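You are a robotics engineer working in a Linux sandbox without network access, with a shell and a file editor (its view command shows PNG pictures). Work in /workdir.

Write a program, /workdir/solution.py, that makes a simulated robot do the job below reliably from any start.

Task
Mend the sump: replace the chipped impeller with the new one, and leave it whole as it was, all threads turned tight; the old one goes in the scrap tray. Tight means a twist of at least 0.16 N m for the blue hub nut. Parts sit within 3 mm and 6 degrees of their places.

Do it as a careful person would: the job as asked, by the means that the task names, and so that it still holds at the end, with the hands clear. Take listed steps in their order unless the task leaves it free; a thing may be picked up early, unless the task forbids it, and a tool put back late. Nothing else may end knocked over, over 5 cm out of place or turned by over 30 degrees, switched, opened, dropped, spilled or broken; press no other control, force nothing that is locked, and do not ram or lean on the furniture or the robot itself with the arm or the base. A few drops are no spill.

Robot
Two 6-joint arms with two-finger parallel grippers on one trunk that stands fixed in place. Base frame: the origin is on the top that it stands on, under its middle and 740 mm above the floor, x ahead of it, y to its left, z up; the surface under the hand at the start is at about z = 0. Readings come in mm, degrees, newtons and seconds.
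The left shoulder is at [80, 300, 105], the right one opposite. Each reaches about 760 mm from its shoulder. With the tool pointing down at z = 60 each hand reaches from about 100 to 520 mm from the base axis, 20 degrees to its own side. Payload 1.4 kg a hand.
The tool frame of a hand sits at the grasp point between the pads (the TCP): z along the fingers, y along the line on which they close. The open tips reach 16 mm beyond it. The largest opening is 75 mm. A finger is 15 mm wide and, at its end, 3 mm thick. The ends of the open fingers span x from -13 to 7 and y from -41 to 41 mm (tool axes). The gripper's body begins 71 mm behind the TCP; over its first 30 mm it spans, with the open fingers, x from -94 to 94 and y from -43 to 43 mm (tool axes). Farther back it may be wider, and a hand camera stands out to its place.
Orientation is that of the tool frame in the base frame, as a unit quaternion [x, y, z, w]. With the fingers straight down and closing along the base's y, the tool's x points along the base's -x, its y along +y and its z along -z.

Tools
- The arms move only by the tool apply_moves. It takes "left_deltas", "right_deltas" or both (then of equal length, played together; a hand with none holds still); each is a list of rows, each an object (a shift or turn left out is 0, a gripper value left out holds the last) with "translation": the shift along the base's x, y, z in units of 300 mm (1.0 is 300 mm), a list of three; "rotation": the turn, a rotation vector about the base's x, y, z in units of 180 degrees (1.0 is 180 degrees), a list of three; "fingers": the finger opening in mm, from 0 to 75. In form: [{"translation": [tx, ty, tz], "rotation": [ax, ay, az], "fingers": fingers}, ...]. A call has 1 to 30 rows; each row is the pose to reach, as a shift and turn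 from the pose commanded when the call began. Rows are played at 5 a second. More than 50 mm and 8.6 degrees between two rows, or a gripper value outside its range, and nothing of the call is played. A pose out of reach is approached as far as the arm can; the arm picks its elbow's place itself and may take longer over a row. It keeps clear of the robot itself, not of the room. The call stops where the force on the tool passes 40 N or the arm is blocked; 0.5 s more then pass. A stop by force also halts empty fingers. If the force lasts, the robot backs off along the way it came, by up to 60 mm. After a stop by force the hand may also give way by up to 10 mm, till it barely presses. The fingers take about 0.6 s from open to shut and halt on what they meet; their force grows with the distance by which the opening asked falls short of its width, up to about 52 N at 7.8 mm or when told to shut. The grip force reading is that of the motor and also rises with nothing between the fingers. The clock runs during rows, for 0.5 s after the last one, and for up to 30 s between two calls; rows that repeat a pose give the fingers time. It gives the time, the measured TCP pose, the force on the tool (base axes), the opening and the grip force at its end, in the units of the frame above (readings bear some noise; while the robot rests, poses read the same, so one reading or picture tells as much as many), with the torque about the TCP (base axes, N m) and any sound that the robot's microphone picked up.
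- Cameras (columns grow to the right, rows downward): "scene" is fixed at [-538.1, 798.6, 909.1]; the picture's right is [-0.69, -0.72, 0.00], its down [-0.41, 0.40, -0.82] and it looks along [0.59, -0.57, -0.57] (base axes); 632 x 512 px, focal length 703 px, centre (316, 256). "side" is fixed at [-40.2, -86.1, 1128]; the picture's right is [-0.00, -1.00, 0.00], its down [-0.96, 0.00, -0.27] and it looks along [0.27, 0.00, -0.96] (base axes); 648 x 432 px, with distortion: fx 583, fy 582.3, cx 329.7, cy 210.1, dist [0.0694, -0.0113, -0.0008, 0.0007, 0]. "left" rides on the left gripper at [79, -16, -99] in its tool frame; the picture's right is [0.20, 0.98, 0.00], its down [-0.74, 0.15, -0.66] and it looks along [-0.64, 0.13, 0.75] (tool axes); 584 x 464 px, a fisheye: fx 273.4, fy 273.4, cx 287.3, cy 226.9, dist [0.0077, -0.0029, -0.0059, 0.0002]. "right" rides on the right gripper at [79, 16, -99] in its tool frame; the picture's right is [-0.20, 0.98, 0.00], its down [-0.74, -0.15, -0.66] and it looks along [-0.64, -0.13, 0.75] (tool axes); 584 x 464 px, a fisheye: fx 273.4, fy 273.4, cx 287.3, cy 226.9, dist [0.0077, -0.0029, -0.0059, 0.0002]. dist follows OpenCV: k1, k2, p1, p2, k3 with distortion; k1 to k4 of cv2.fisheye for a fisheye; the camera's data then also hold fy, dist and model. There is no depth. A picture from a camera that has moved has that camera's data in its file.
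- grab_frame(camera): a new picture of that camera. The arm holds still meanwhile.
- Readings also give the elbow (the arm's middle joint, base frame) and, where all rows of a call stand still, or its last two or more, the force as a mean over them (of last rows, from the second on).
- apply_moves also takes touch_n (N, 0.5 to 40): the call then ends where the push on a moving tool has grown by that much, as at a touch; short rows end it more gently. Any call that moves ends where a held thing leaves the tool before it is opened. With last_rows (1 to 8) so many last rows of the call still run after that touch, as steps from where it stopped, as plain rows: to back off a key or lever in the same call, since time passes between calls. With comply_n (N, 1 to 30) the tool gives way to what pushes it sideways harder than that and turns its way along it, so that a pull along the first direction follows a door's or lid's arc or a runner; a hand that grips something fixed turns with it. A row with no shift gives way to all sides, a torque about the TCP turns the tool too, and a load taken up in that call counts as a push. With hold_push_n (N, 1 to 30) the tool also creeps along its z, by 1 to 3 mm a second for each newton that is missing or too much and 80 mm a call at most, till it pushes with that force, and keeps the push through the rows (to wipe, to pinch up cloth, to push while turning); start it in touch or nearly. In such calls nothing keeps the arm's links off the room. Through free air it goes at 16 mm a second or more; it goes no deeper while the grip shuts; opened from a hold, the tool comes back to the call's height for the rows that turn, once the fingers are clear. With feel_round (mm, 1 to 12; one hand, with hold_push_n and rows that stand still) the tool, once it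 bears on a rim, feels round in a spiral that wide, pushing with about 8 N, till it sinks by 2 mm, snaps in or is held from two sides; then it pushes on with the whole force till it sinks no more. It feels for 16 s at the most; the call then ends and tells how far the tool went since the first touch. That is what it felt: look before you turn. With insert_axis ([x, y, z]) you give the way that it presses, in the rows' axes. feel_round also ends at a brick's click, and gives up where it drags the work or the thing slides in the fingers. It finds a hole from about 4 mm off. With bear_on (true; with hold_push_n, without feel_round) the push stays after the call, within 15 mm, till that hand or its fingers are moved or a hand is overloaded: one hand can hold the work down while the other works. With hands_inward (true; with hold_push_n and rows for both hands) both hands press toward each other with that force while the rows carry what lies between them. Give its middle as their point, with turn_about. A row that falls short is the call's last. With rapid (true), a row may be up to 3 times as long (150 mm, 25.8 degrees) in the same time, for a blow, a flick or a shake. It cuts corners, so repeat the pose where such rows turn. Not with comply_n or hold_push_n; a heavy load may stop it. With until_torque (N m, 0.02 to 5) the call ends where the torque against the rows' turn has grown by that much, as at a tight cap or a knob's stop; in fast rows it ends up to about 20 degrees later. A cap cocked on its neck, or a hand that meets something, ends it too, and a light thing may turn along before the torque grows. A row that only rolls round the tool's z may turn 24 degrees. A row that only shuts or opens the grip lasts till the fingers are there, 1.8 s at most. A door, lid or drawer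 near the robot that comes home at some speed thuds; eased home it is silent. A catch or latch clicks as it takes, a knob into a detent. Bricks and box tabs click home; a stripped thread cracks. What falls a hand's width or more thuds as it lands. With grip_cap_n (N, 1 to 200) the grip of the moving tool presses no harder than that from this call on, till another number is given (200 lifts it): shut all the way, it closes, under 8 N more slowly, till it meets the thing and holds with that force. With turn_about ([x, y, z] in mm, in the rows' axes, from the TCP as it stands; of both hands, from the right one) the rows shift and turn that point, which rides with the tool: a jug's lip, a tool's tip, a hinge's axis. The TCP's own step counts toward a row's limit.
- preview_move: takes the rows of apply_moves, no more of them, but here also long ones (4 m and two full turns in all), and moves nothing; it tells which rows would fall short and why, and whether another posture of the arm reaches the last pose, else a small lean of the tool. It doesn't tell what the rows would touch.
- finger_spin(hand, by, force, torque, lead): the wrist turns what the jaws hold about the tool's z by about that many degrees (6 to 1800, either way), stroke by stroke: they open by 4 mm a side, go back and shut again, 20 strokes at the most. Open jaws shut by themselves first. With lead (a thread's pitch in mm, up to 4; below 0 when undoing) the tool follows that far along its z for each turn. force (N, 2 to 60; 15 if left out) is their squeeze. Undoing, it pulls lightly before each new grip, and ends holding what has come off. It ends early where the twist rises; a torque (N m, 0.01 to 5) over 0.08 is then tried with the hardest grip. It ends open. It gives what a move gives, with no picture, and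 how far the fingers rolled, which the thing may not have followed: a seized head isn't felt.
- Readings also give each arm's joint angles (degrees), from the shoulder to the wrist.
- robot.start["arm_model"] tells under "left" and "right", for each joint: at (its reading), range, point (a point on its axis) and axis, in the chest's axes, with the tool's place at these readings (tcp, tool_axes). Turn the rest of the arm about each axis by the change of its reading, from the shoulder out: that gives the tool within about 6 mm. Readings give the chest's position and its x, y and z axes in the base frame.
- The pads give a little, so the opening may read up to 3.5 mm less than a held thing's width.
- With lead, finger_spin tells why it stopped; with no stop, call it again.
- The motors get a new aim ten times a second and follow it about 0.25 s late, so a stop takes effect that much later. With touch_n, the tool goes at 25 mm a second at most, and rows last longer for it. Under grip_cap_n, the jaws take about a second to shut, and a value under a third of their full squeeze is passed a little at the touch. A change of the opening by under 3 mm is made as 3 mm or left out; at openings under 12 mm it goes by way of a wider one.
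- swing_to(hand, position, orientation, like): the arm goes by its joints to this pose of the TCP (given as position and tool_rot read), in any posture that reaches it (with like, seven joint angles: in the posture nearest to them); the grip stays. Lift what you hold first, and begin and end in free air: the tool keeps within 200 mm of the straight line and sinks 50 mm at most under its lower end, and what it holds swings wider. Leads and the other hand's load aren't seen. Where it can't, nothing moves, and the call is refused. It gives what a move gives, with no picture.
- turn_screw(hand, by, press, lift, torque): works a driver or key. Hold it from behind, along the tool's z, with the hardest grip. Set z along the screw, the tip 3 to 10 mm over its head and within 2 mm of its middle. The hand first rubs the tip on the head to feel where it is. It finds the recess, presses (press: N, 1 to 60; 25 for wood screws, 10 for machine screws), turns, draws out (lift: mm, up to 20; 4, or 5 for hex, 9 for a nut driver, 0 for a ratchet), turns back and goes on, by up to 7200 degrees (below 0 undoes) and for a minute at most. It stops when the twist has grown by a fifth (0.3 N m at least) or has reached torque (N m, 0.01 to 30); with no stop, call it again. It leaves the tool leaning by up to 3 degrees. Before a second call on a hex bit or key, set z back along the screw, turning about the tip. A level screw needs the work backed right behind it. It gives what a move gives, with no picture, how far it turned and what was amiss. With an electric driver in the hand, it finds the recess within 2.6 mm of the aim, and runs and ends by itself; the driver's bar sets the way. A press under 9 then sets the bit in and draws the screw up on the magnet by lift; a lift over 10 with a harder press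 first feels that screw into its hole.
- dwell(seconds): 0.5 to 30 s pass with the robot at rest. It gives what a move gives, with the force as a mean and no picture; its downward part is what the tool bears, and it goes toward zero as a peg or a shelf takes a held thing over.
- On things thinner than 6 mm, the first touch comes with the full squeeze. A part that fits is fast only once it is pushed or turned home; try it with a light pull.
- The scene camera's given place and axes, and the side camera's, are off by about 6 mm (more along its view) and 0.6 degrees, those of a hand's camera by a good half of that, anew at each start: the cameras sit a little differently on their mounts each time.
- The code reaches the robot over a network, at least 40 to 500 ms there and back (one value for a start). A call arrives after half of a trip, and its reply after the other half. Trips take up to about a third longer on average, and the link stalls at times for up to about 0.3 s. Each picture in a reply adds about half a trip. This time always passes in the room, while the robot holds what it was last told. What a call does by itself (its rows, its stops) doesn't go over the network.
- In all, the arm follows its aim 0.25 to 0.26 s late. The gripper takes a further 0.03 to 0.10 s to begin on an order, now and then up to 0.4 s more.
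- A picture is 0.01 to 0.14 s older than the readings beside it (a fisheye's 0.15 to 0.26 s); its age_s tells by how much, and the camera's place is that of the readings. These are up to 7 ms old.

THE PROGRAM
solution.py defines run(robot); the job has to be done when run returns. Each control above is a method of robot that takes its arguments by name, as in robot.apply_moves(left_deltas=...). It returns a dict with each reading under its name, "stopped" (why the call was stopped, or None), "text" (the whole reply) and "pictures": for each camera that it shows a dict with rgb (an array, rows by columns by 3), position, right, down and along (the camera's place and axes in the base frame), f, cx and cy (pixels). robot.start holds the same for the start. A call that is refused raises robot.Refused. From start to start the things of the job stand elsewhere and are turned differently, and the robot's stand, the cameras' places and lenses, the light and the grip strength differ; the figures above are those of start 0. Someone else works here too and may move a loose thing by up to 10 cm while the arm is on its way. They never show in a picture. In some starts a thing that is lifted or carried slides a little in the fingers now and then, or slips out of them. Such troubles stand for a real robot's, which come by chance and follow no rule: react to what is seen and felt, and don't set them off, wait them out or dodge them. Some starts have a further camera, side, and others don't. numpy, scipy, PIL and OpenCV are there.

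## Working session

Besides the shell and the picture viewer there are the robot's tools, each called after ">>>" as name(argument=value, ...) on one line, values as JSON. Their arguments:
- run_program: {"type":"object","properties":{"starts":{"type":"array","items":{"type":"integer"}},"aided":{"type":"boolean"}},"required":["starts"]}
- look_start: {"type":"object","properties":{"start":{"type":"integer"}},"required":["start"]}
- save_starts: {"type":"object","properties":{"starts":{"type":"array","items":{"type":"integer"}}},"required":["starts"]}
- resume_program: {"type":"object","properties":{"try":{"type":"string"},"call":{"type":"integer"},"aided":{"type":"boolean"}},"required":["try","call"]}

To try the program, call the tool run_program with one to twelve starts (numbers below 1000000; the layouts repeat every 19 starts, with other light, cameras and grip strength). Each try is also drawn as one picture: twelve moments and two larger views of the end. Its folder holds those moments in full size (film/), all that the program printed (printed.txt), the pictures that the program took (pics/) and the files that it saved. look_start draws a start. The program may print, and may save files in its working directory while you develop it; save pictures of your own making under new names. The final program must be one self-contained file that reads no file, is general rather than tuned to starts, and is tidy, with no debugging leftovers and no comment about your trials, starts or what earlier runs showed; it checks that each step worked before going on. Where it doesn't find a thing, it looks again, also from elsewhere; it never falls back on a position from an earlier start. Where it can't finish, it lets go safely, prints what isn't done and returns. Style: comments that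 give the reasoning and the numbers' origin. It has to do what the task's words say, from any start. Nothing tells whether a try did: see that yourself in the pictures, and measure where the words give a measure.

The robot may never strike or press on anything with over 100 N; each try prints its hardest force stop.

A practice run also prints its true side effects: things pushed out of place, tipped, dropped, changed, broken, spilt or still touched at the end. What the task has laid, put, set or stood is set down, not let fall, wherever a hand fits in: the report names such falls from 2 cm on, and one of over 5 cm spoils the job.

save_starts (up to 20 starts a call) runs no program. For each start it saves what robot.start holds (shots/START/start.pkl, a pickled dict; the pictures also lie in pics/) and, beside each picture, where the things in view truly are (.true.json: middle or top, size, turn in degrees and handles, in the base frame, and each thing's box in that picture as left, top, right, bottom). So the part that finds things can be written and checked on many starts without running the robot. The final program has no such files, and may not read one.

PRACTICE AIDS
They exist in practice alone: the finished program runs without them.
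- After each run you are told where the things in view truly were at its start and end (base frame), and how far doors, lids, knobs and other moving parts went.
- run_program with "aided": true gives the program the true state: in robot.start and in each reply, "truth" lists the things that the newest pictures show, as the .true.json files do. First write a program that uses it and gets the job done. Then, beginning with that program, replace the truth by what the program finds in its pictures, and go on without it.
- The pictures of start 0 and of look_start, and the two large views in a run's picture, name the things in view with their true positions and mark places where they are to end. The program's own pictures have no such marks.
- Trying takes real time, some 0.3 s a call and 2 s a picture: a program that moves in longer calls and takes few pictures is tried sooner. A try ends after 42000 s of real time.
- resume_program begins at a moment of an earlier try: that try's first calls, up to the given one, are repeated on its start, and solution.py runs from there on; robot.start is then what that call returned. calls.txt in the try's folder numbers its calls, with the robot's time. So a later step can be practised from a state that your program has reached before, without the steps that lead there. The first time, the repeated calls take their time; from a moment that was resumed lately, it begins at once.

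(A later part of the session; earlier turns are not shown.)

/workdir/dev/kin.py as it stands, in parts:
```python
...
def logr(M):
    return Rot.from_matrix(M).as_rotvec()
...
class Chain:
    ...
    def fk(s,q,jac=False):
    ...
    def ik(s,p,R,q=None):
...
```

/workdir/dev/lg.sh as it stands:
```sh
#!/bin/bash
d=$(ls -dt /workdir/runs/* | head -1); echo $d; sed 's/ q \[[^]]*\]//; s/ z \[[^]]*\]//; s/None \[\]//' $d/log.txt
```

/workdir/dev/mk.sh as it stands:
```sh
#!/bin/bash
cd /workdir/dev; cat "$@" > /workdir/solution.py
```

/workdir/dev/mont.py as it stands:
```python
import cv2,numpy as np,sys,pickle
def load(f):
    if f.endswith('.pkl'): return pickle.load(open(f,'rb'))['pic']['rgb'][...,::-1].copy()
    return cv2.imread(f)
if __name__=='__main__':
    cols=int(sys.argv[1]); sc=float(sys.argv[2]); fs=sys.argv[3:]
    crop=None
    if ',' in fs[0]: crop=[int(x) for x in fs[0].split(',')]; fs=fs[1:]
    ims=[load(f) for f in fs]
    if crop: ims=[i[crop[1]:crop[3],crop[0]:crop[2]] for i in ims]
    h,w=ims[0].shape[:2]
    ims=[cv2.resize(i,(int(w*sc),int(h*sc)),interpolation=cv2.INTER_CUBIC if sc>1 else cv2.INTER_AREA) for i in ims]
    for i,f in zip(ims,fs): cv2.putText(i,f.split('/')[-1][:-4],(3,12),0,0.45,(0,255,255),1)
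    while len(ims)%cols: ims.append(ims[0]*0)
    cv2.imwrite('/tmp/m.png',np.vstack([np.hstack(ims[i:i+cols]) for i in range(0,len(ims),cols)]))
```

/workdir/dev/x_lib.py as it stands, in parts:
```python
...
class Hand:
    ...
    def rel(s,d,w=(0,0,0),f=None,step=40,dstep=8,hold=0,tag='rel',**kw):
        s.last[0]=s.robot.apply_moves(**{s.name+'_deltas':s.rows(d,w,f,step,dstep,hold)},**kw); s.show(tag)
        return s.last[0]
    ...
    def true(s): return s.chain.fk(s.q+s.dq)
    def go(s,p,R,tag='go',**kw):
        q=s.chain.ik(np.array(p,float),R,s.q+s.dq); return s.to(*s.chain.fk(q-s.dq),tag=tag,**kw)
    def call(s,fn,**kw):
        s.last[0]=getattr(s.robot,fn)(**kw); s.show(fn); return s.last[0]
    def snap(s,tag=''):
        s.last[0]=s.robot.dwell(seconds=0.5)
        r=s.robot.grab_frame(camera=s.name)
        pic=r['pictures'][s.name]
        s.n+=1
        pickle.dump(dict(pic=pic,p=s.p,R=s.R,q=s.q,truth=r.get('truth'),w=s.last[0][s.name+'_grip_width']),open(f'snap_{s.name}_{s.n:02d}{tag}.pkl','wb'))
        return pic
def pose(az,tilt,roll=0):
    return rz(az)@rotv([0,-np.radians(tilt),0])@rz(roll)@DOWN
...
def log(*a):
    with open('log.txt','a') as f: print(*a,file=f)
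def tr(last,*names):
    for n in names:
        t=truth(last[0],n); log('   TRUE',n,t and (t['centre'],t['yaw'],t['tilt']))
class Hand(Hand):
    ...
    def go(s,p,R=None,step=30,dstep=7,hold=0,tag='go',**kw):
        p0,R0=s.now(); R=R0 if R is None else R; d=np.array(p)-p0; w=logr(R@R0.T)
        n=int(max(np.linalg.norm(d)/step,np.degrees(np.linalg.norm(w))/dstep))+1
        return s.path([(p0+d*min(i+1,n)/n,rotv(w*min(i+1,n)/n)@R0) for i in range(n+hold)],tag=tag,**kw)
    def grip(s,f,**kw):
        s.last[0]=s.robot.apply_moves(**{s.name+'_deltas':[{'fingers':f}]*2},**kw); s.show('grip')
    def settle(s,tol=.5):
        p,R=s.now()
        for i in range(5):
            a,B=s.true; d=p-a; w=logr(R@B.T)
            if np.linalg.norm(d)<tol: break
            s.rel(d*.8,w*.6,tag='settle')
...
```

View /tmp/m.png

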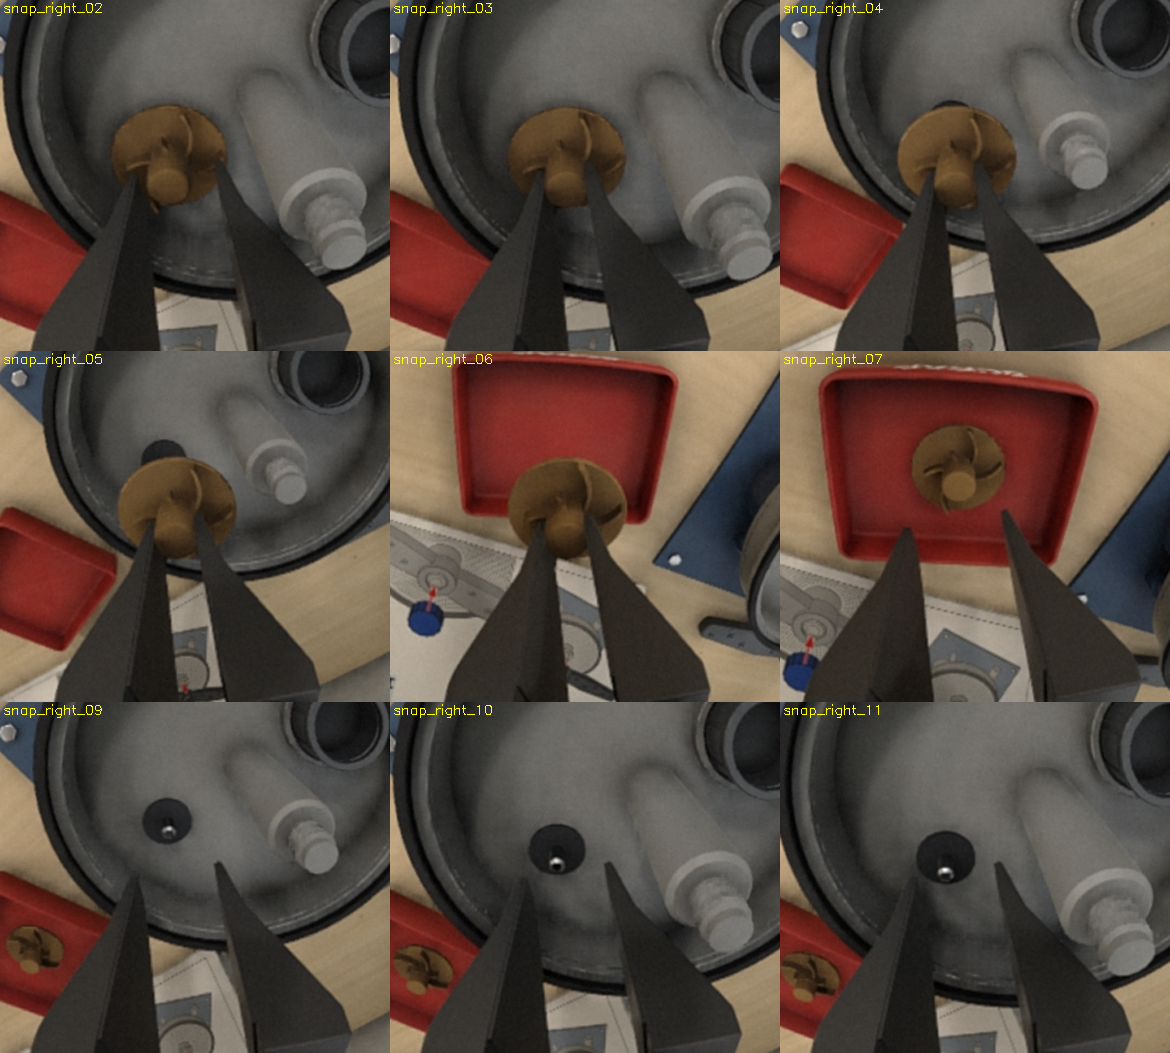

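```bash
cd /workdir
python3 dev/mont.py 3 6 245,150,305,215 runs/012_start0/snap_right_{09,10,11}.pkl; tail -3 runs/012_start0/calls.txt; cp /tmp/m.png /tmp/m1.png; python3 dev/mont.py 2 2.2 0,200,260,400 runs/012_start0/snap_right_{06,07}.pkl
```

```text
282 430.3 s grab_frame
283 431.5 s apply_moves
284 434.1 s apply_moves
```

View /tmp/m1.png

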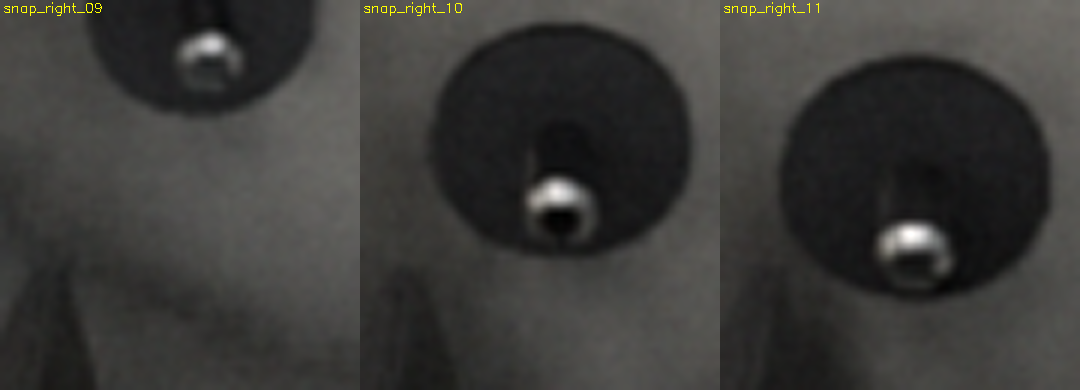

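```bash
cd /workdir/dev; cat > e11.py <<'EOF'
def prev(H,poses):
    if H.cmd is None: H.cmd=H.chain.fk(H.q)
    rows=[]; 
    for p,R in poses:
        q=H.chain.ik(np.array(p,float),R)
        if q is None: return 'noik'
        a,B=H.chain.fk(q-H.dq)
        rows.append({'translation':list((a-H.cmd[0])/300),'rotation':list(logr(B@H.cmd[1].T)/np.pi)})
    return H.robot.preview_move(**{H.name+'_deltas':rows})['text']
def run(robot):
    last=[robot.start]; L=Hand(robot,'left',last); Rr=Hand(robot,'right',last)
    for x,y in[(83,150),(64,130),(28,124),(21,173),(96,71),(143,201),(170,231),(176,212),(248,273),(109,-22),(97,154),(100,114)]:
        az=np.degrees(np.arctan2(y-300,x-60))
        for roll in(-90,-45,0,45,90):
            for tilt in (0,):
                t=prev(L,[([230,150,120],pose(-40,0)),([x,y,120],pose(az,tilt,roll)),([x,y,24],pose(az,tilt,roll))])
                log(x,y,roll,tilt,t.replace('\n',' | ')[:300])
EOF
./mk.sh kin.py x_st0.py x_lib.py e11.py
```

```text
(no output)
```

>>> resume_program(try="012_start0", call=284, aided=true)

```text
start 0: the program ran to its end; ended at 442 s after 60 calls; force stops 0; side effects: none; picture: runs/013_start0/film.png
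truly, at the start (base frame, mm): new impeller middle [83.0, 150.0, 11.0], turned 133.0 degrees; filter screen middle [283.0, 60.0, 83.0], turned -90.0 degrees; spare spray arm middle [283.0, 60.0, 104.0], turned -90.0 degrees; blue hub nut middle [283.0, 60.0, 125.0], turned -90.0 degrees; scrap tray top [314.0, -146.0, 4.0], turned 109.0 degrees; sump leaflet middle [506.0, -240.0, 133.0], turned -89.0 degrees; white key cap middle [348.0, 450.0, 14.0], turned -95.0 degrees; scrap tray middle [314.0, -146.0, 13.0], turned -71.0 degrees; purple key cap middle [348.0, 510.0, 14.0], turned -85.0 degrees; panel fascia middle [233.0, 475.0, 21.0], turned -92.0 degrees; thumb nut middle [418.0, 540.0, 8.0], turned -90.0 degrees; red key cap middle [348.0, 570.0, 14.0], turned -100.0 degrees; thumb nut middle [418.0, 610.0, 8.0], turned -90.0 degrees; green key cap middle [348.0, 630.0, 14.0], turned -80.0 degrees; grey bonnet middle [173.0, -600.0, 30.0], turned -90.0 degrees
truly, at the end (base frame, mm): new impeller middle [83.0, 150.0, 11.0], turned 133.0 degrees; debris cup middle [283.0, 106.0, 57.0], turned -90.0 degrees; filter screen middle [222.0, 250.0, 11.0], turned -90.0 degrees; spare spray arm middle [423.0, 196.0, 10.0], turned -89.0 degrees; blue hub nut middle [334.0, 277.0, 10.0], turned 2.0 degrees; chipped impeller middle [315.0, -143.0, 15.0], turned -30.0 degrees; scrap tray top [314.0, -146.0, 4.0], turned 109.0 degrees; scrap tray middle [314.0, -146.0, 13.0], turned -71.0 degrees; sump leaflet middle [506.0, -240.0, 133.0], turned -89.0 degrees; white key cap middle [348.0, 450.0, 14.0], turned -95.0 degrees; panel fascia middle [233.0, 475.0, 21.0], turned -92.0 degrees; purple key cap middle [348.0, 510.0, 14.0], turned -85.0 degrees; thumb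 nut middle [418.0, 540.0, 8.0], turned -90.0 degrees; red key cap middle [348.0, 570.0, 14.0], turned -100.0 degrees; grey bonnet middle [173.0, -600.0, 30.0], turned -90.0 degrees; green key cap middle [348.0, 630.0, 14.0], turned -80.0 degrees
```

```bash
cd /workdir; dev/lg.sh | cut -c1-260
```

```text
/workdir/runs/013_start0
83 150 -90 0 every row is in reach
83 150 -45 0 every row is in reach
83 150 0 0 left hand would fall short: row 3 (row 3: the arm would meet the robot's body; short by 15.0 mm and 0.0 degrees; no clear posture reaches the last pose from here; it does with the tool turned by [9.0, 12.0, 0.0] degrees about the base axes)
83 150 45 0 every row is in reach
83 150 90 0 every row is in reach
64 130 -90 0 every row is in reach
64 130 -45 0 every row is in reach
64 130 0 0 every row is in reach
64 130 45 0 every row is in reach
64 130 90 0 every row is in reach
28 124 -90 0 left hand would fall short: row 2, 3 (row 2: joint 6 at its end (1 is at the shoulder); short by 109.0 mm and 110.0 degrees; another posture of the arm reaches the last pose)
28 124 -45 0 left hand would fall short: row 2, 3 (row 2: the arm would meet the robot's body; short by 5.0 mm and 3.0 degrees; no clear posture reaches the last pose from here; it does with the tool turned by [-2.0, -15.0, 0.0] degrees about the base axes)
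28 124 0 0 left hand would fall short: row 3 (row 3: the arm would meet the robot's body; short by 36.0 mm and 0.0 degrees; no clear posture reaches the last pose from here; it does with the tool turned by [-12.0, -9.0, 0.0] degrees about the base axes)
28 124 45 0 every row is in reach
28 124 90 0 every row is in reach
21 173 -90 0 left hand would fall short: row 2, 3 (row 2: joint 6 at its end (1 is at the shoulder); short by 107.0 mm and 101.0 degrees; no clear posture reaches the last pose from here; it does with the tool turned by [14.0, -4.0, 0.0] degrees about the base
21 173 -45 0 every row is in reach
21 173 0 0 left hand would fall short: row 3 (row 3: the arm would meet the robot's body; short by 45.0 mm and 0.0 degrees; no clear posture reaches the last pose from here; it does with the tool turned by [7.0, -13.0, 0.0] degrees about the base axes)
21 173 45 0 every row is in reach
21 173 90 0 left hand would fall short: row 3 (row 3: the arm would meet the robot's body; short by 13.0 mm and 0.0 degrees; no clear posture reaches the last pose from here; it does with the tool turned by [13.0, 7.0, 0.0] degrees about the base axes)
96 71 -90 0 left hand would fall short: row 3 (row 3: the arm would meet the robot's body; short by 31.0 mm and 0.0 degrees; no clear posture reaches the last pose from here; it does with the tool turned by [-12.0, 8.0, 0.0] degrees about the base axes)
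96 71 -45 0 left hand would fall short: row 3 (row 3: the arm would meet the robot's body; short by 36.0 mm and 0.0 degrees; no clear posture reaches the last pose from here; it does with the tool turned by [-12.0, 8.0, 0.0] degrees about the base axes)
96 71 0 0 every row is in reach
96 71 45 0 every row is in reach
96 71 90 0 every row is in reach
143 201 -90 0 every row is in reach
143 201 -45 0 every row is in reach
143 201 0 0 left hand would fall short: row 3 (row 3: the arm would meet the robot's body; short by 51.0 mm and 0.0 degrees; no clear posture reaches the last pose from here; it does with the tool turned by [11.0, 10.0, 0.0] degrees about the base axes)
143 201 45 0 every row is in reach
143 201 90 0 every row is in reach
170 231 -90 0 every row is in reach
170 231 -45 0 every row is in reach
170 231 0 0 left hand would fall short: row 3 (row 3: the arm would meet the robot's body; short by 49.0 mm and 0.0 degrees; no clear posture reaches the last pose from here; it does with the tool turned by [8.0, 13.0, 0.0] degrees about the base axes)
170 231 45 0 every row is in reach
170 231 90 0 every row is in reach
176 212 -90 0 every row is in reach
176 212 -45 0 every row is in reach
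176 212 0 0 left hand would fall short: row 3 (row 3: the arm would meet the robot's body; short by 32.0 mm and 0.0 degrees; no clear posture reaches the last pose from here; it does with the tool turned by [-2.0, 15.0, 0.0] degrees about the base axes)
176 212 45 0 every row is in reach
176 212 90 0 every row is in reach
248 273 -90 0 every row is in reach
248 273 -45 0 every row is in reach
248 273 0 0 every row is in reach
248 273 45 0 every row is in reach
248 273 90 0 every row is in reach
109 -22 -90 0 left hand would fall short: row 3 (row 3: the arm would meet the robot's body; short by 54.0 mm and 0.0 degrees; no clear posture reaches the last pose from here; it does with the tool turned by [-3.0, 15.0, 0.0] degrees about the base axes)
109 -22 -45 0 every row is in reach
109 -22 0 0 every row is in reach
109 -22 45 0 every row is in reach
109 -22 90 0 every row is in reach
97 154 -90 0 every row is in reach
97 154 -45 0 every row is in reach
97 154 0 0 left hand would fall short: row 3 (row 3: the arm would meet the robot's body; short by 18.0 mm and 0.0 degrees; no clear posture reaches the last pose from here; it does with the tool turned by [7.0, 13.0, 0.0] degrees about the base axes)
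97 154 45 0 every row is in reach
97 154 90 0 every row is in reach
100 114 -90 0 every row is in reach
100 114 -45 0 every row is in reach
100 114 0 0 every row is in reach
100 114 45 0 every row is in reach
100 114 90 0 every row is in reach
```

```bash
cd /workdir/dev; cat > e12.py <<'EOF'
def run(robot):
    last=[robot.start]; L=Hand(robot,'left',last); Rr=Hand(robot,'right',last)
    L.go([200,180,140],pose(-40,0,0),f=35); L.go([83,150,110],pose(-81,0,45)); L.snap()
    L.go([83,150,60]); L.settle(.8); L.snap()
    L.go([83,150,27]); L.settle(.8); L.snap()
    L.grip(0,grip_cap_n=40); tr(last,'new impeller'); L.snap()
    L.go([83,150,125]); L.snap(); tr(last,'new impeller')
    L.go([220,40,135],pose(-52,0,15)); L.snap()
    L.go([283,14,125],pose(-52,0,15)); L.settle(.8); L.snap(); tr(last,'new impeller')
    L.go([283,14,92]); L.settle(.6); L.snap(); tr(last,'new impeller')
EOF
./mk.sh kin.py x_st0.py x_lib.py e12.py
```

```text
(no output)
```

>>> resume_program(try="012_start0", call=284, aided=true)

```text
start 0: the program ran to its end; ended at 472 s after 42 calls; force stops 0; side effects: impeller is still touched; picture: runs/014_start0/film.png
truly, at the start (base frame, mm): new impeller middle [83.0, 150.0, 11.0], turned 133.0 degrees; filter screen middle [283.0, 60.0, 83.0], turned -90.0 degrees; spare spray arm middle [283.0, 60.0, 104.0], turned -90.0 degrees; blue hub nut middle [283.0, 60.0, 125.0], turned -90.0 degrees; scrap tray top [314.0, -146.0, 4.0], turned 109.0 degrees; sump leaflet middle [506.0, -240.0, 133.0], turned -89.0 degrees; white key cap middle [348.0, 450.0, 14.0], turned -95.0 degrees; scrap tray middle [314.0, -146.0, 13.0], turned -71.0 degrees; purple key cap middle [348.0, 510.0, 14.0], turned -85.0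 degrees; panel fascia middle [233.0, 475.0, 21.0], turned -92.0 degrees; thumb nut middle [418.0, 540.0, 8.0], turned -90.0 degrees; red key cap middle [348.0, 570.0, 14.0], turned -100.0 degrees; thumb nut middle [418.0, 610.0, 8.0], turned -90.0 degrees; green key cap middle [348.0, 630.0, 14.0], turned -80.0 degrees; grey bonnet middle [173.0, -600.0, 30.0], turned -90.0 degrees
truly, at the end (base frame, mm): new impeller middle [283.0, 15.0, 77.0], turned 133.0 degrees; debris cup middle [283.0, 106.0, 57.0], turned -90.0 degrees; filter screen middle [222.0, 250.0, 11.0], turned -90.0 degrees; spare spray arm middle [423.0, 196.0, 10.0], turned -89.0 degrees; blue hub nut middle [334.0, 277.0, 10.0], turned 2.0 degrees; chipped impeller middle [315.0, -143.0, 15.0], turned -30.0 degrees; scrap tray top [314.0, -146.0, 4.0], turned 109.0 degrees; scrap tray middle [314.0, -146.0, 13.0], turned -71.0 degrees; sump leaflet middle [506.0, -240.0, 133.0], turned -89.0 degrees; grey bonnet middle [173.0, -600.0, 30.0], turned -90.0 degrees; steel plunger middle [83.0, -618.0, 25.0], turned -90.0 degrees; plunger block middle [83.0, -640.0, 8.0], turned -90.0 degrees; grey bonnet middle [173.0, -685.0, 30.0], turned -90.0 degrees; white key cap middle [348.0, 450.0, 14.0], turned -95.0 degrees
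```

```bash
cd /workdir; dev/lg.sh | cut -c1-200; d=$(ls -dt runs/* | head -1); tail -1 $d/calls.txt; python3 dev/mont.py 3 1.3 150,60,450,330 $d/snap_left_0{1,2,3,4,5,7,8}.pkl
```

```text
/workdir/runs/014_start0
go t 436.0 P [199.3 180.2 142.3] yaw -39.5 F [2.7, -1.4, 3.6] T [0.03, -0.03, -0.04] w 34.7 0.0 
go t 437.6 P [ 83.3 149.8 110.9] yaw -35.7 F [1.0, -0.7, 2.2] T [0.07, 0.0, -0.02] w 34.7 0.0 
go t 440.0 P [ 83.  148.8  63.1] yaw -35.7 F [-0.5, 0.0, 1.9] T [0.09, 0.03, 0.07] w 34.7 0.0 
settle t 440.8 P [ 82.  151.   59.9] yaw -35.8 F [0.7, -0.8, 0.1] T [0.03, 0.03, 0.01] w 34.7 0.0 
settle t 441.7 P [ 82.2 151.   59.4] yaw -36.1 F [-1.0, 0.7, 0.2] T [0.01, -0.03, 0.01] w 34.7 0.1 
settle t 442.5 P [ 82.8 150.2  59.7] yaw -36.1 F [0.4, -0.4, -0.5] T [0.05, 0.01, 0.0] w 34.7 0.0 
go t 444.9 P [ 82.9 149.   28.7] yaw -36.2 F [-0.6, -0.4, 1.3] T [0.08, 0.01, 0.0] w 34.7 0.1 
settle t 445.8 P [ 82.9 148.9  27.2] yaw -36.2 F [1.2, -2.6, 3.7] T [0.01, 0.13, -0.04] w 34.7 0.1 
settle t 446.6 P [ 82.7 149.3  27.3] yaw -36.1 F [1.5, -1.6, 1.9] T [0.0, 0.08, -0.04] w 34.7 0.0 
settle t 447.5 P [ 83.4 149.   27.2] yaw -35.9 F [0.7, -2.6, 3.7] T [0.0, 0.01, 0.02] w 34.7 0.1 
settle t 448.3 P [ 83.2 149.7  27.2] yaw -35.9 F [-0.4, -1.8, 3.1] T [0.04, 0.05, 0.01] w 34.7 0.2 
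grip t 451.2 P [ 83.1 150.   27.1] yaw -35.9 F [0.9, -1.9, 3.4] T [0.05, -0.01, -0.02] w 14.8 36.2 
   TRUE new impeller ([85.0, 153.0, 11.0], 134.0, 0)
go t 454.0 P [ 82.6 151.5 120.4] yaw -35.9 F [0.9, 2.9, -3.5] T [-0.07, -0.01, -0.02] w 14.8 35.9 
   TRUE new impeller ([84.0, 155.0, 104.0], 135.0, 1)
go t 457.1 P [218.2  40.9 132.3] yaw -36.6 F [-4.4, 4.4, -2.6] T [-0.06, 0.0, 0.01] w 14.8 35.9 
go t 459.8 P [282.7  15.6 122.8] yaw -36.5 F [-5.2, 5.7, -4.1] T [-0.05, -0.04, 0.07] w 14.8 36.5 
settle t 460.6 P [283.6  15.  125. ] yaw -36.9 F [-3.7, 4.5, -3.1] T [-0.05, -0.06, 0.01] w 14.8 36.2 
settle t 461.5 P [283.5  13.1 125.1] yaw -37.1 F [2.3, -1.3, 0.6] T [0.02, -0.01, -0.01] w 14.8 36.6 
settle t 462.3 P [284.   13.5 125.1] yaw -37.0 F [2.5, -2.2, 1.5] T [0.04, 0.0, 0.02] w 14.8 36.0 
settle t 463.2 P [282.7  14.7 123.1] yaw -36.9 F [4.8, -7.7, 2.6] T [0.1, -0.06, 0.07] w 14.8 36.2 
settle t 464.0 P [282.5  15.  123. ] yaw -36.9 F [-0.5, 1.2, -2.0] T [0.03, -0.02, 0.02] w 14.8 36.2 
   TRUE new impeller ([281.0, 16.0, 110.0], 133.0, 1)
go t 466.3 P [282.8  15.7  91. ] yaw -36.9 F [3.2, -4.7, 1.3] T [0.08, 0.02, 0.03] w 14.8 36.3 
settle t 467.2 P [282.5  14.4  91.5] yaw -37.0 F [1.3, -2.4, 0.4] T [0.02, 0.06, -0.04] w 14.8 36.5 
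settle t 468.0 P [282.5  14.4  91.5] yaw -37.0 F [0.3, 0.3, 0.1] T [0.0, 0.0, 0.0] w 14.8 36.0 
settle t 468.9 P [283.4  12.4  94.3] yaw -37.1 F [4.4, -3.8, 1.5] T [0.02, 0.05, -0.03] w 14.8 35.7 
settle t 469.7 P [283.6  14.1  91. ] yaw -36.9 F [2.5, -3.4, 0.6] T [0.04, -0.01, -0.04] w 14.8 36.7 
settle t 470.5 P [283.1  13.7  90.6] yaw -37.0 F [3.4, -4.4, 0.4] T [0.03, 0.03, 0.01] w 14.8 36.5 
   TRUE new impeller ([283.0, 15.0, 77.0], 133.0, 0)
326 471.8 s grab_frame
```

View /tmp/m.png

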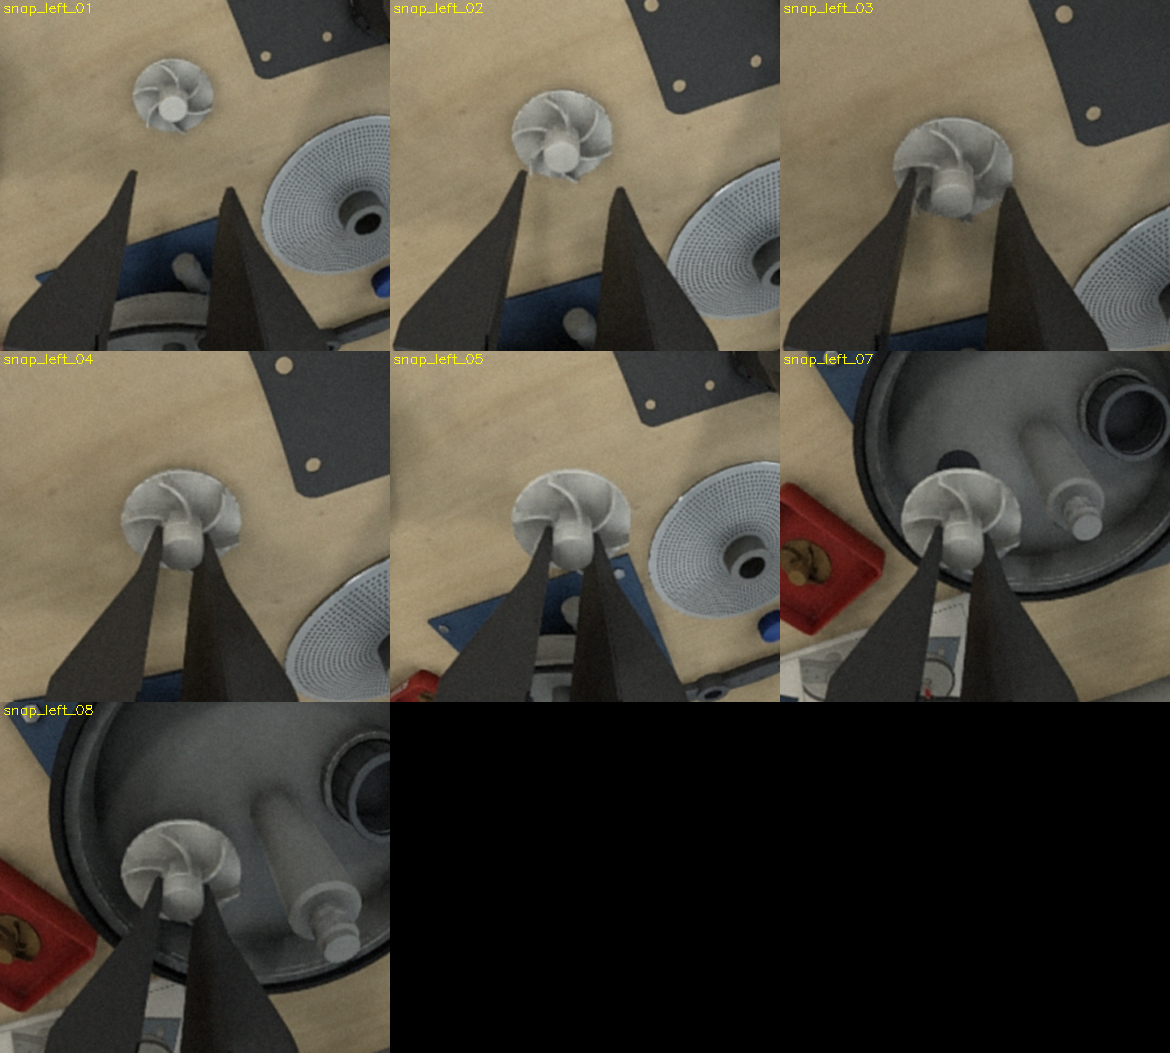

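```bash
cd /workdir/dev; cat > e13.py <<'EOF'
def run(robot):
    last=[robot.start]; L=Hand(robot,'left',last); Rr=Hand(robot,'right',last)
    for z in (86,82,78,74,70,66,62,58,54,50):
        L.go([283,13.5,z]); tr(last,'new impeller')
    L.snap()
    L.go([283,13.5,70]); tr(last,'new impeller')
    L.go([283,13.5,80]); tr(last,'new impeller')
    L.grip(28); L.go([283,13.5,110]); L.snap(); tr(last,'new impeller')
EOF
./mk.sh kin.py x_st0.py x_lib.py e13.py
```

```text
(no output)
```

>>> resume_program(try="014_start0", call=325, aided=true)

```text
start 0: the program ran to its end; ended at 487 s after 18 calls; force stops 0; side effects: none; picture: runs/015_start0/film.png
truly, at the start (base frame, mm): new impeller middle [83.0, 150.0, 11.0], turned 133.0 degrees; filter screen middle [283.0, 60.0, 83.0], turned -90.0 degrees; spare spray arm middle [283.0, 60.0, 104.0], turned -90.0 degrees; blue hub nut middle [283.0, 60.0, 125.0], turned -90.0 degrees; scrap tray top [314.0, -146.0, 4.0], turned 109.0 degrees; sump leaflet middle [506.0, -240.0, 133.0], turned -89.0 degrees; white key cap middle [348.0, 450.0, 14.0], turned -95.0 degrees; scrap tray middle [314.0, -146.0, 13.0], turned -71.0 degrees; purple key cap middle [348.0, 510.0, 14.0], turned -85.0 degrees; panel fascia middle [233.0, 475.0, 21.0], turned -92.0 degrees; thumb nut middle [418.0, 540.0, 8.0], turned -90.0 degrees; red key cap middle [348.0, 570.0, 14.0], turned -100.0 degrees; thumb nut middle [418.0, 610.0, 8.0], turned -90.0 degrees; green key cap middle [348.0, 630.0, 14.0], turned -80.0 degrees; grey bonnet middle [173.0, -600.0, 30.0], turned -90.0 degrees
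truly, at the end (base frame, mm): new impeller middle [283.0, 14.0, 59.0], turned 133.0 degrees; debris cup middle [283.0, 106.0, 57.0], turned -90.0 degrees; filter screen middle [222.0, 250.0, 11.0], turned -90.0 degrees; spare spray arm middle [423.0, 196.0, 10.0], turned -89.0 degrees; blue hub nut middle [334.0, 277.0, 10.0], turned 2.0 degrees; chipped impeller middle [315.0, -143.0, 15.0], turned -30.0 degrees; scrap tray top [314.0, -146.0, 4.0], turned 109.0 degrees; scrap tray middle [314.0, -146.0, 13.0], turned -71.0 degrees; sump leaflet middle [506.0, -240.0, 133.0], turned -89.0 degrees; grey bonnet middle [173.0, -600.0, 30.0], turned -90.0 degrees; steel plunger middle [83.0, -618.0, 25.0], turned -90.0 degrees; plunger block middle [83.0, -640.0, 8.0], turned -90.0 degrees; grey bonnet middle [173.0, -685.0, 30.0], turned -90.0 degrees
```

```bash
cd /workdir; dev/lg.sh | cut -c1-200; d=$(ls -dt runs/* | head -1); tail -1 $d/calls.txt
```

```text
/workdir/runs/015_start0
go t 472.5 P [283.   13.8  86.9] yaw -37.0 F [1.4, -2.4, -0.3] T [0.03, 0.01, 0.0] w 14.8 36.2 
   TRUE new impeller ([283.0, 15.0, 74.0], 133.0, 0)
go t 473.4 P [282.1  13.7  83.5] yaw -37.0 F [0.9, -1.3, 0.6] T [0.0, 0.06, -0.03] w 14.8 35.8 
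   TRUE new impeller ([282.0, 16.0, 70.0], 134.0, 0)
go t 474.2 P [282.9  13.8  83. ] yaw -36.9 F [3.1, -4.1, 2.0] T [0.04, 0.04, -0.03] w 14.8 35.7 
   TRUE new impeller ([282.0, 15.0, 70.0], 134.0, 0)
go t 475.0 P [282.2  13.6  83.6] yaw -37.0 F [2.3, -2.8, 4.5] T [0.03, 0.04, -0.02] w 14.8 36.0 
   TRUE new impeller ([282.0, 16.0, 70.0], 134.0, 0)
go t 475.9 P [283.   14.2  83.3] yaw -36.8 F [0.3, -0.9, 6.7] T [0.12, -0.01, 0.01] w 14.8 36.6 
   TRUE new impeller ([282.0, 16.0, 70.0], 134.0, 1)
go t 476.8 P [282.2  13.6  82.6] yaw -37.0 F [3.3, -4.6, 10.3] T [0.11, 0.02, -0.01] w 14.8 36.5 
   TRUE new impeller ([282.0, 16.0, 70.0], 134.0, 1)
go t 477.6 P [282.5  14.3  82.6] yaw -36.9 F [3.5, -3.2, 10.2] T [0.07, 0.01, -0.01] w 14.8 36.7 
   TRUE new impeller ([282.0, 16.0, 70.0], 134.0, 1)
go t 478.5 P [282.   13.9  82.1] yaw -37.0 F [1.2, -0.9, 11.9] T [0.09, 0.06, -0.01] w 14.8 36.0 
   TRUE new impeller ([282.0, 16.0, 70.0], 134.0, 1)
go t 479.5 P [282.5  14.3  82.3] yaw -36.9 F [1.8, -3.5, 13.0] T [0.15, 0.05, 0.01] w 14.8 35.8 
   TRUE new impeller ([282.0, 16.0, 70.0], 134.0, 2)
go t 480.3 P [282.3  14.1  81.9] yaw -36.9 F [2.1, -2.9, 16.6] T [0.17, 0.05, 0.01] w 14.8 35.9 
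   TRUE new impeller ([282.0, 16.0, 70.0], 134.0, 2)
go t 482.5 P [282.5  14.8  82.8] yaw -36.8 F [-5.8, 6.3, 1.0] T [-0.04, -0.01, 0.04] w 14.8 36.1 
   TRUE new impeller ([282.0, 16.0, 70.0], 134.0, 2)
go t 483.3 P [282.5  13.9  91.1] yaw -36.9 F [-4.3, 3.6, -0.8] T [-0.05, -0.04, 0.01] w 14.8 36.1 
   TRUE new impeller ([283.0, 15.0, 78.0], 134.0, 2)
grip t 485.0 P [282.4  13.9  89.3] yaw -36.9 F [0.7, -0.6, 0.3] T [-0.02, -0.02, 0.0] w 27.7 0.1 
go t 486.0 P [281.9  14.5 112.3] yaw -36.9 F [-2.0, 3.5, -1.9] T [-0.04, -0.03, -0.03] w 27.7 0.0 
   TRUE new impeller ([283.0, 14.0, 59.0], 133.0, 0)
343 487.3 s grab_frame
```

```bash
cd /workdir/dev
cat > e14.py <<'EOF'
def run(robot):
    last=[robot.start]; L=Hand(robot,'left',last); Rr=Hand(robot,'right',last)
    L.go([283,14.5,86]); tr(last,'new impeller')
    L.call('apply_moves',left_deltas=[{}]*10,hold_push_n=25,feel_round=4); tr(last,'new impeller'); L.cmd=None
    L.snap()
    L.call('apply_moves',left_deltas=[{}]*10,hold_push_n=30); tr(last,'new impeller'); L.cmd=None
    p=L.true[0]
    L.go(p+[0,0,10]); tr(last,'new impeller')
    L.go(p+[0,0,15]); tr(last,'new impeller')
    L.go(p); tr(last,'new impeller')
    L.grip(28); L.go([283,13.5,110]); L.snap(); tr(last,'new impeller')
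EOF
./mk.sh kin.py x_st0.py x_lib.py e14.py
```

```text
(no output)
```

>>> resume_program(try="014_start0", call=325, aided=true)

```text
start 0: the program ran to its end; ended at 501 s after 12 calls; force stops 0; side effects: impeller is still touched; picture: runs/016_start0/film.png
truly, at the start (base frame, mm): new impeller middle [83.0, 150.0, 11.0], turned 133.0 degrees; filter screen middle [283.0, 60.0, 83.0], turned -90.0 degrees; spare spray arm middle [283.0, 60.0, 104.0], turned -90.0 degrees; blue hub nut middle [283.0, 60.0, 125.0], turned -90.0 degrees; scrap tray top [314.0, -146.0, 4.0], turned 109.0 degrees; sump leaflet middle [506.0, -240.0, 133.0], turned -89.0 degrees; white key cap middle [348.0, 450.0, 14.0], turned -95.0 degrees; scrap tray middle [314.0, -146.0, 13.0], turned -71.0 degrees; purple key cap middle [348.0, 510.0, 14.0], turned -85.0 degrees; panel fascia middle [233.0, 475.0, 21.0], turned -92.0 degrees; thumb nut middle [418.0, 540.0, 8.0], turned -90.0 degrees; red key cap middle [348.0, 570.0, 14.0], turned -100.0 degrees; thumb nut middle [418.0, 610.0, 8.0], turned -90.0 degrees; green key cap middle [348.0, 630.0, 14.0], turned -80.0 degrees; grey bonnet middle [173.0, -600.0, 30.0], turned -90.0 degrees
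truly, at the end (base frame, mm): new impeller middle [283.0, 14.0, 58.0], turned 134.0 degrees; debris cup middle [283.0, 106.0, 57.0], turned -90.0 degrees; filter screen middle [222.0, 250.0, 11.0], turned -90.0 degrees; spare spray arm middle [423.0, 196.0, 10.0], turned -89.0 degrees; blue hub nut middle [334.0, 277.0, 10.0], turned 2.0 degrees; chipped impeller middle [315.0, -143.0, 15.0], turned -30.0 degrees; scrap tray top [314.0, -146.0, 4.0], turned 109.0 degrees; scrap tray middle [314.0, -146.0, 13.0], turned -71.0 degrees; sump leaflet middle [506.0, -240.0, 133.0], turned -89.0 degrees; grey bonnet middle [173.0, -600.0, 30.0], turned -90.0 degrees; steel plunger middle [83.0, -618.0, 25.0], turned -90.0 degrees; plunger block middle [83.0, -640.0, 8.0], turned -90.0 degrees; grey bonnet middle [173.0, -685.0, 30.0], turned -90.0 degrees; white key cap middle [348.0, 450.0, 14.0], turned -95.0 degrees
```

```bash
cd /workdir; dev/lg.sh | cut -c1-500; d=$(ls -dt runs/* | head -1); tail -1 $d/calls.txt
```

```text
/workdir/runs/016_start0
go t 472.5 P [283.   13.8  86.9] yaw -37.0 F [1.4, -2.4, -0.3] T [0.03, 0.01, 0.0] w 14.8 36.2 
   TRUE new impeller ([283.0, 15.0, 74.0], 133.0, 0)
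apply_moves t 490.9 P [283.   12.6  71.2] yaw -36.4 F [-0.9, 0.6, 1.4] T [0.18, -0.16, -0.01] w 14.8 36.4 stopped in row 10 (left hand): it sank and bears again, or is held from two sides; the commanded pose is now the measured one ['the left tool went since the first touch: [0.8, -1.5, -11.9]', 'heard: snap', 'stopped in row 10 (left hand): it sank and bears again, or is held from two sides; the commanded pose is now the measured one']
   TRUE new impeller ([283.0, 14.0, 58.0], 134.0, 0)
apply_moves t 494.8 P [282.9  12.   69.1] yaw -36.5 F [2.1, -1.8, 24.3] T [0.55, 0.04, -0.02] w 14.8 36.4 
   TRUE new impeller ([283.0, 14.0, 58.0], 134.0, 0)
go t 495.7 P [283.2  12.7  69.2] yaw -36.4 F [-1.1, 1.0, 17.5] T [0.34, -0.07, -0.06] w 14.8 36.2 
   TRUE new impeller ([283.0, 14.0, 58.0], 134.0, 0)
go t 496.5 P [282.9  13.   69.7] yaw -36.4 F [-4.0, 3.6, 13.2] T [0.16, -0.19, 0.0] w 14.8 36.2 
   TRUE new impeller ([283.0, 14.0, 58.0], 134.0, 0)
go t 497.3 P [282.6  12.4  68.9] yaw -36.5 F [2.6, -1.9, 24.5] T [0.54, 0.05, -0.04] w 14.8 36.1 
   TRUE new impeller ([283.0, 14.0, 58.0], 134.0, 0)
grip t 499.0 P [283.4  11.5  71.8] yaw -36.4 F [0.6, -1.3, 2.0] T [0.01, 0.05, -0.01] w 27.7 0.0 
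go t 500.0 P [283.4  12.2  71.5] yaw -36.4 F [-4.4, 5.8, 1.1] T [0.0, 0.0, 0.04] w 27.7 0.1 
   TRUE new impeller ([283.0, 14.0, 58.0], 134.0, 0)
337 501.3 s grab_frame
```

```bash
cd /workdir/dev
cat > e15.py <<'EOF'
def run(robot):
    last=[robot.start]; L=Hand(robot,'left',last); Rr=Hand(robot,'right',last)
    L.rel([0,0,50]); L.cmd=None; L.snap()
    L.go([283,14,140],pose(-52,5,15)); L.go([250,150,150],pose(-40,3,15),f=60)
    L.go([222,250,90],pose(-17,0,-40)); L.snap(); L.go([222,250,24]); L.settle(1); L.snap()
    L.grip(0,grip_cap_n=25); tr(last,'filter screen')
    L.go([222,250,160]); L.snap(); tr(last,'filter screen')
    L.go([283,60,160],pose(-47,0,-10)); L.settle(.8); L.snap(); tr(last,'filter screen')
    for z in(145,135,130,125,115,105,98,92):
        L.go([283,60,z]); tr(last,'filter screen')
    L.snap(); L.grip(55); L.go([283,60,150]); L.snap(); tr(last,'filter screen')
    L.go([423,196,110],pose(-90,0,0),f=62); L.snap(); L.go([423,196,18]); L.settle(1); L.snap()
    L.grip(0,grip_cap_n=25); tr(last,'spare spray arm')
    L.go([423,196,100]); L.snap(); L.go([380,196,150]); L.snap(); L.go([283,60,150]); L.settle(.8); L.snap(); tr(last,'spare spray arm')
    for z in(140,135,130,125,120,115,110,106):
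        L.go([283,60,z]); tr(last,'spare spray arm')
    L.snap(); L.grip(60); L.go([283,60,160]); L.snap(); tr(last,'spare spray arm')
    L.go([334,277,110],pose(-5,0,0),f=55); L.snap(); L.go([334,277,20]); L.settle(1); L.snap()
    L.grip(0,grip_cap_n=25); tr(last,'blue hub nut')
    L.go([334,277,160]); L.snap(); L.go([283,60,156],pose(-47,0,60)); L.settle(.6); L.snap(); tr(last,'blue hub nut')
EOF
./mk.sh kin.py x_st0.py x_lib.py e15.py
```

```text
(no output)
```

>>> resume_program(try="016_start0", call=336, aided=true)

```text
start 0: the program ran to its end; ended at 589 s after 90 calls; force stops 0; side effects: hub nut is still touched; picture: runs/017_start0/film.png
truly, at the start (base frame, mm): new impeller middle [83.0, 150.0, 11.0], turned 133.0 degrees; filter screen middle [283.0, 60.0, 83.0], turned -90.0 degrees; spare spray arm middle [283.0, 60.0, 104.0], turned -90.0 degrees; blue hub nut middle [283.0, 60.0, 125.0], turned -90.0 degrees; scrap tray top [314.0, -146.0, 4.0], turned 109.0 degrees; sump leaflet middle [506.0, -240.0, 133.0], turned -89.0 degrees; white key cap middle [348.0, 450.0, 14.0], turned -95.0 degrees; scrap tray middle [314.0, -146.0, 13.0], turned -71.0 degrees; purple key cap middle [348.0, 510.0, 14.0], turned -85.0 degrees; panel fascia middle [233.0, 475.0, 21.0], turned -92.0 degrees; thumb nut middle [418.0, 540.0, 8.0], turned -90.0 degrees; red key cap middle [348.0, 570.0, 14.0], turned -100.0 degrees; thumb nut middle [418.0, 610.0, 8.0], turned -90.0 degrees; green key cap middle [348.0, 630.0, 14.0], turned -80.0 degrees; grey bonnet middle [173.0, -600.0, 30.0], turned -90.0 degrees
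truly, at the end (base frame, mm): new impeller middle [283.0, 14.0, 58.0], turned 134.0 degrees; debris cup middle [283.0, 106.0, 57.0], turned -90.0 degrees; filter screen middle [283.0, 61.0, 83.0], turned -92.0 degrees; spare spray arm middle [283.0, 63.0, 118.0], turned -90.0 degrees; blue hub nut middle [281.0, 58.0, 146.0], turned 21.0 degrees; chipped impeller middle [315.0, -143.0, 15.0], turned -30.0 degrees; scrap tray top [314.0, -146.0, 4.0], turned 109.0 degrees; scrap tray middle [314.0, -146.0, 13.0], turned -71.0 degrees; sump leaflet middle [506.0, -240.0, 133.0], turned -89.0 degrees; grey bonnet middle [173.0, -600.0, 30.0], turned -90.0 degrees; steel plunger middle [83.0, -618.0, 25.0], turned -90.0 degrees; white key cap middle [348.0, 450.0, 14.0], turned -95.0 degrees; panel fascia middle [233.0, 475.0, 21.0], turned -92.0 degrees; plunger block middle [83.0, -640.0, 8.0], turned -90.0 degrees; grey bonnet middle [173.0, -685.0, 30.0], turned -90.0 degrees
```

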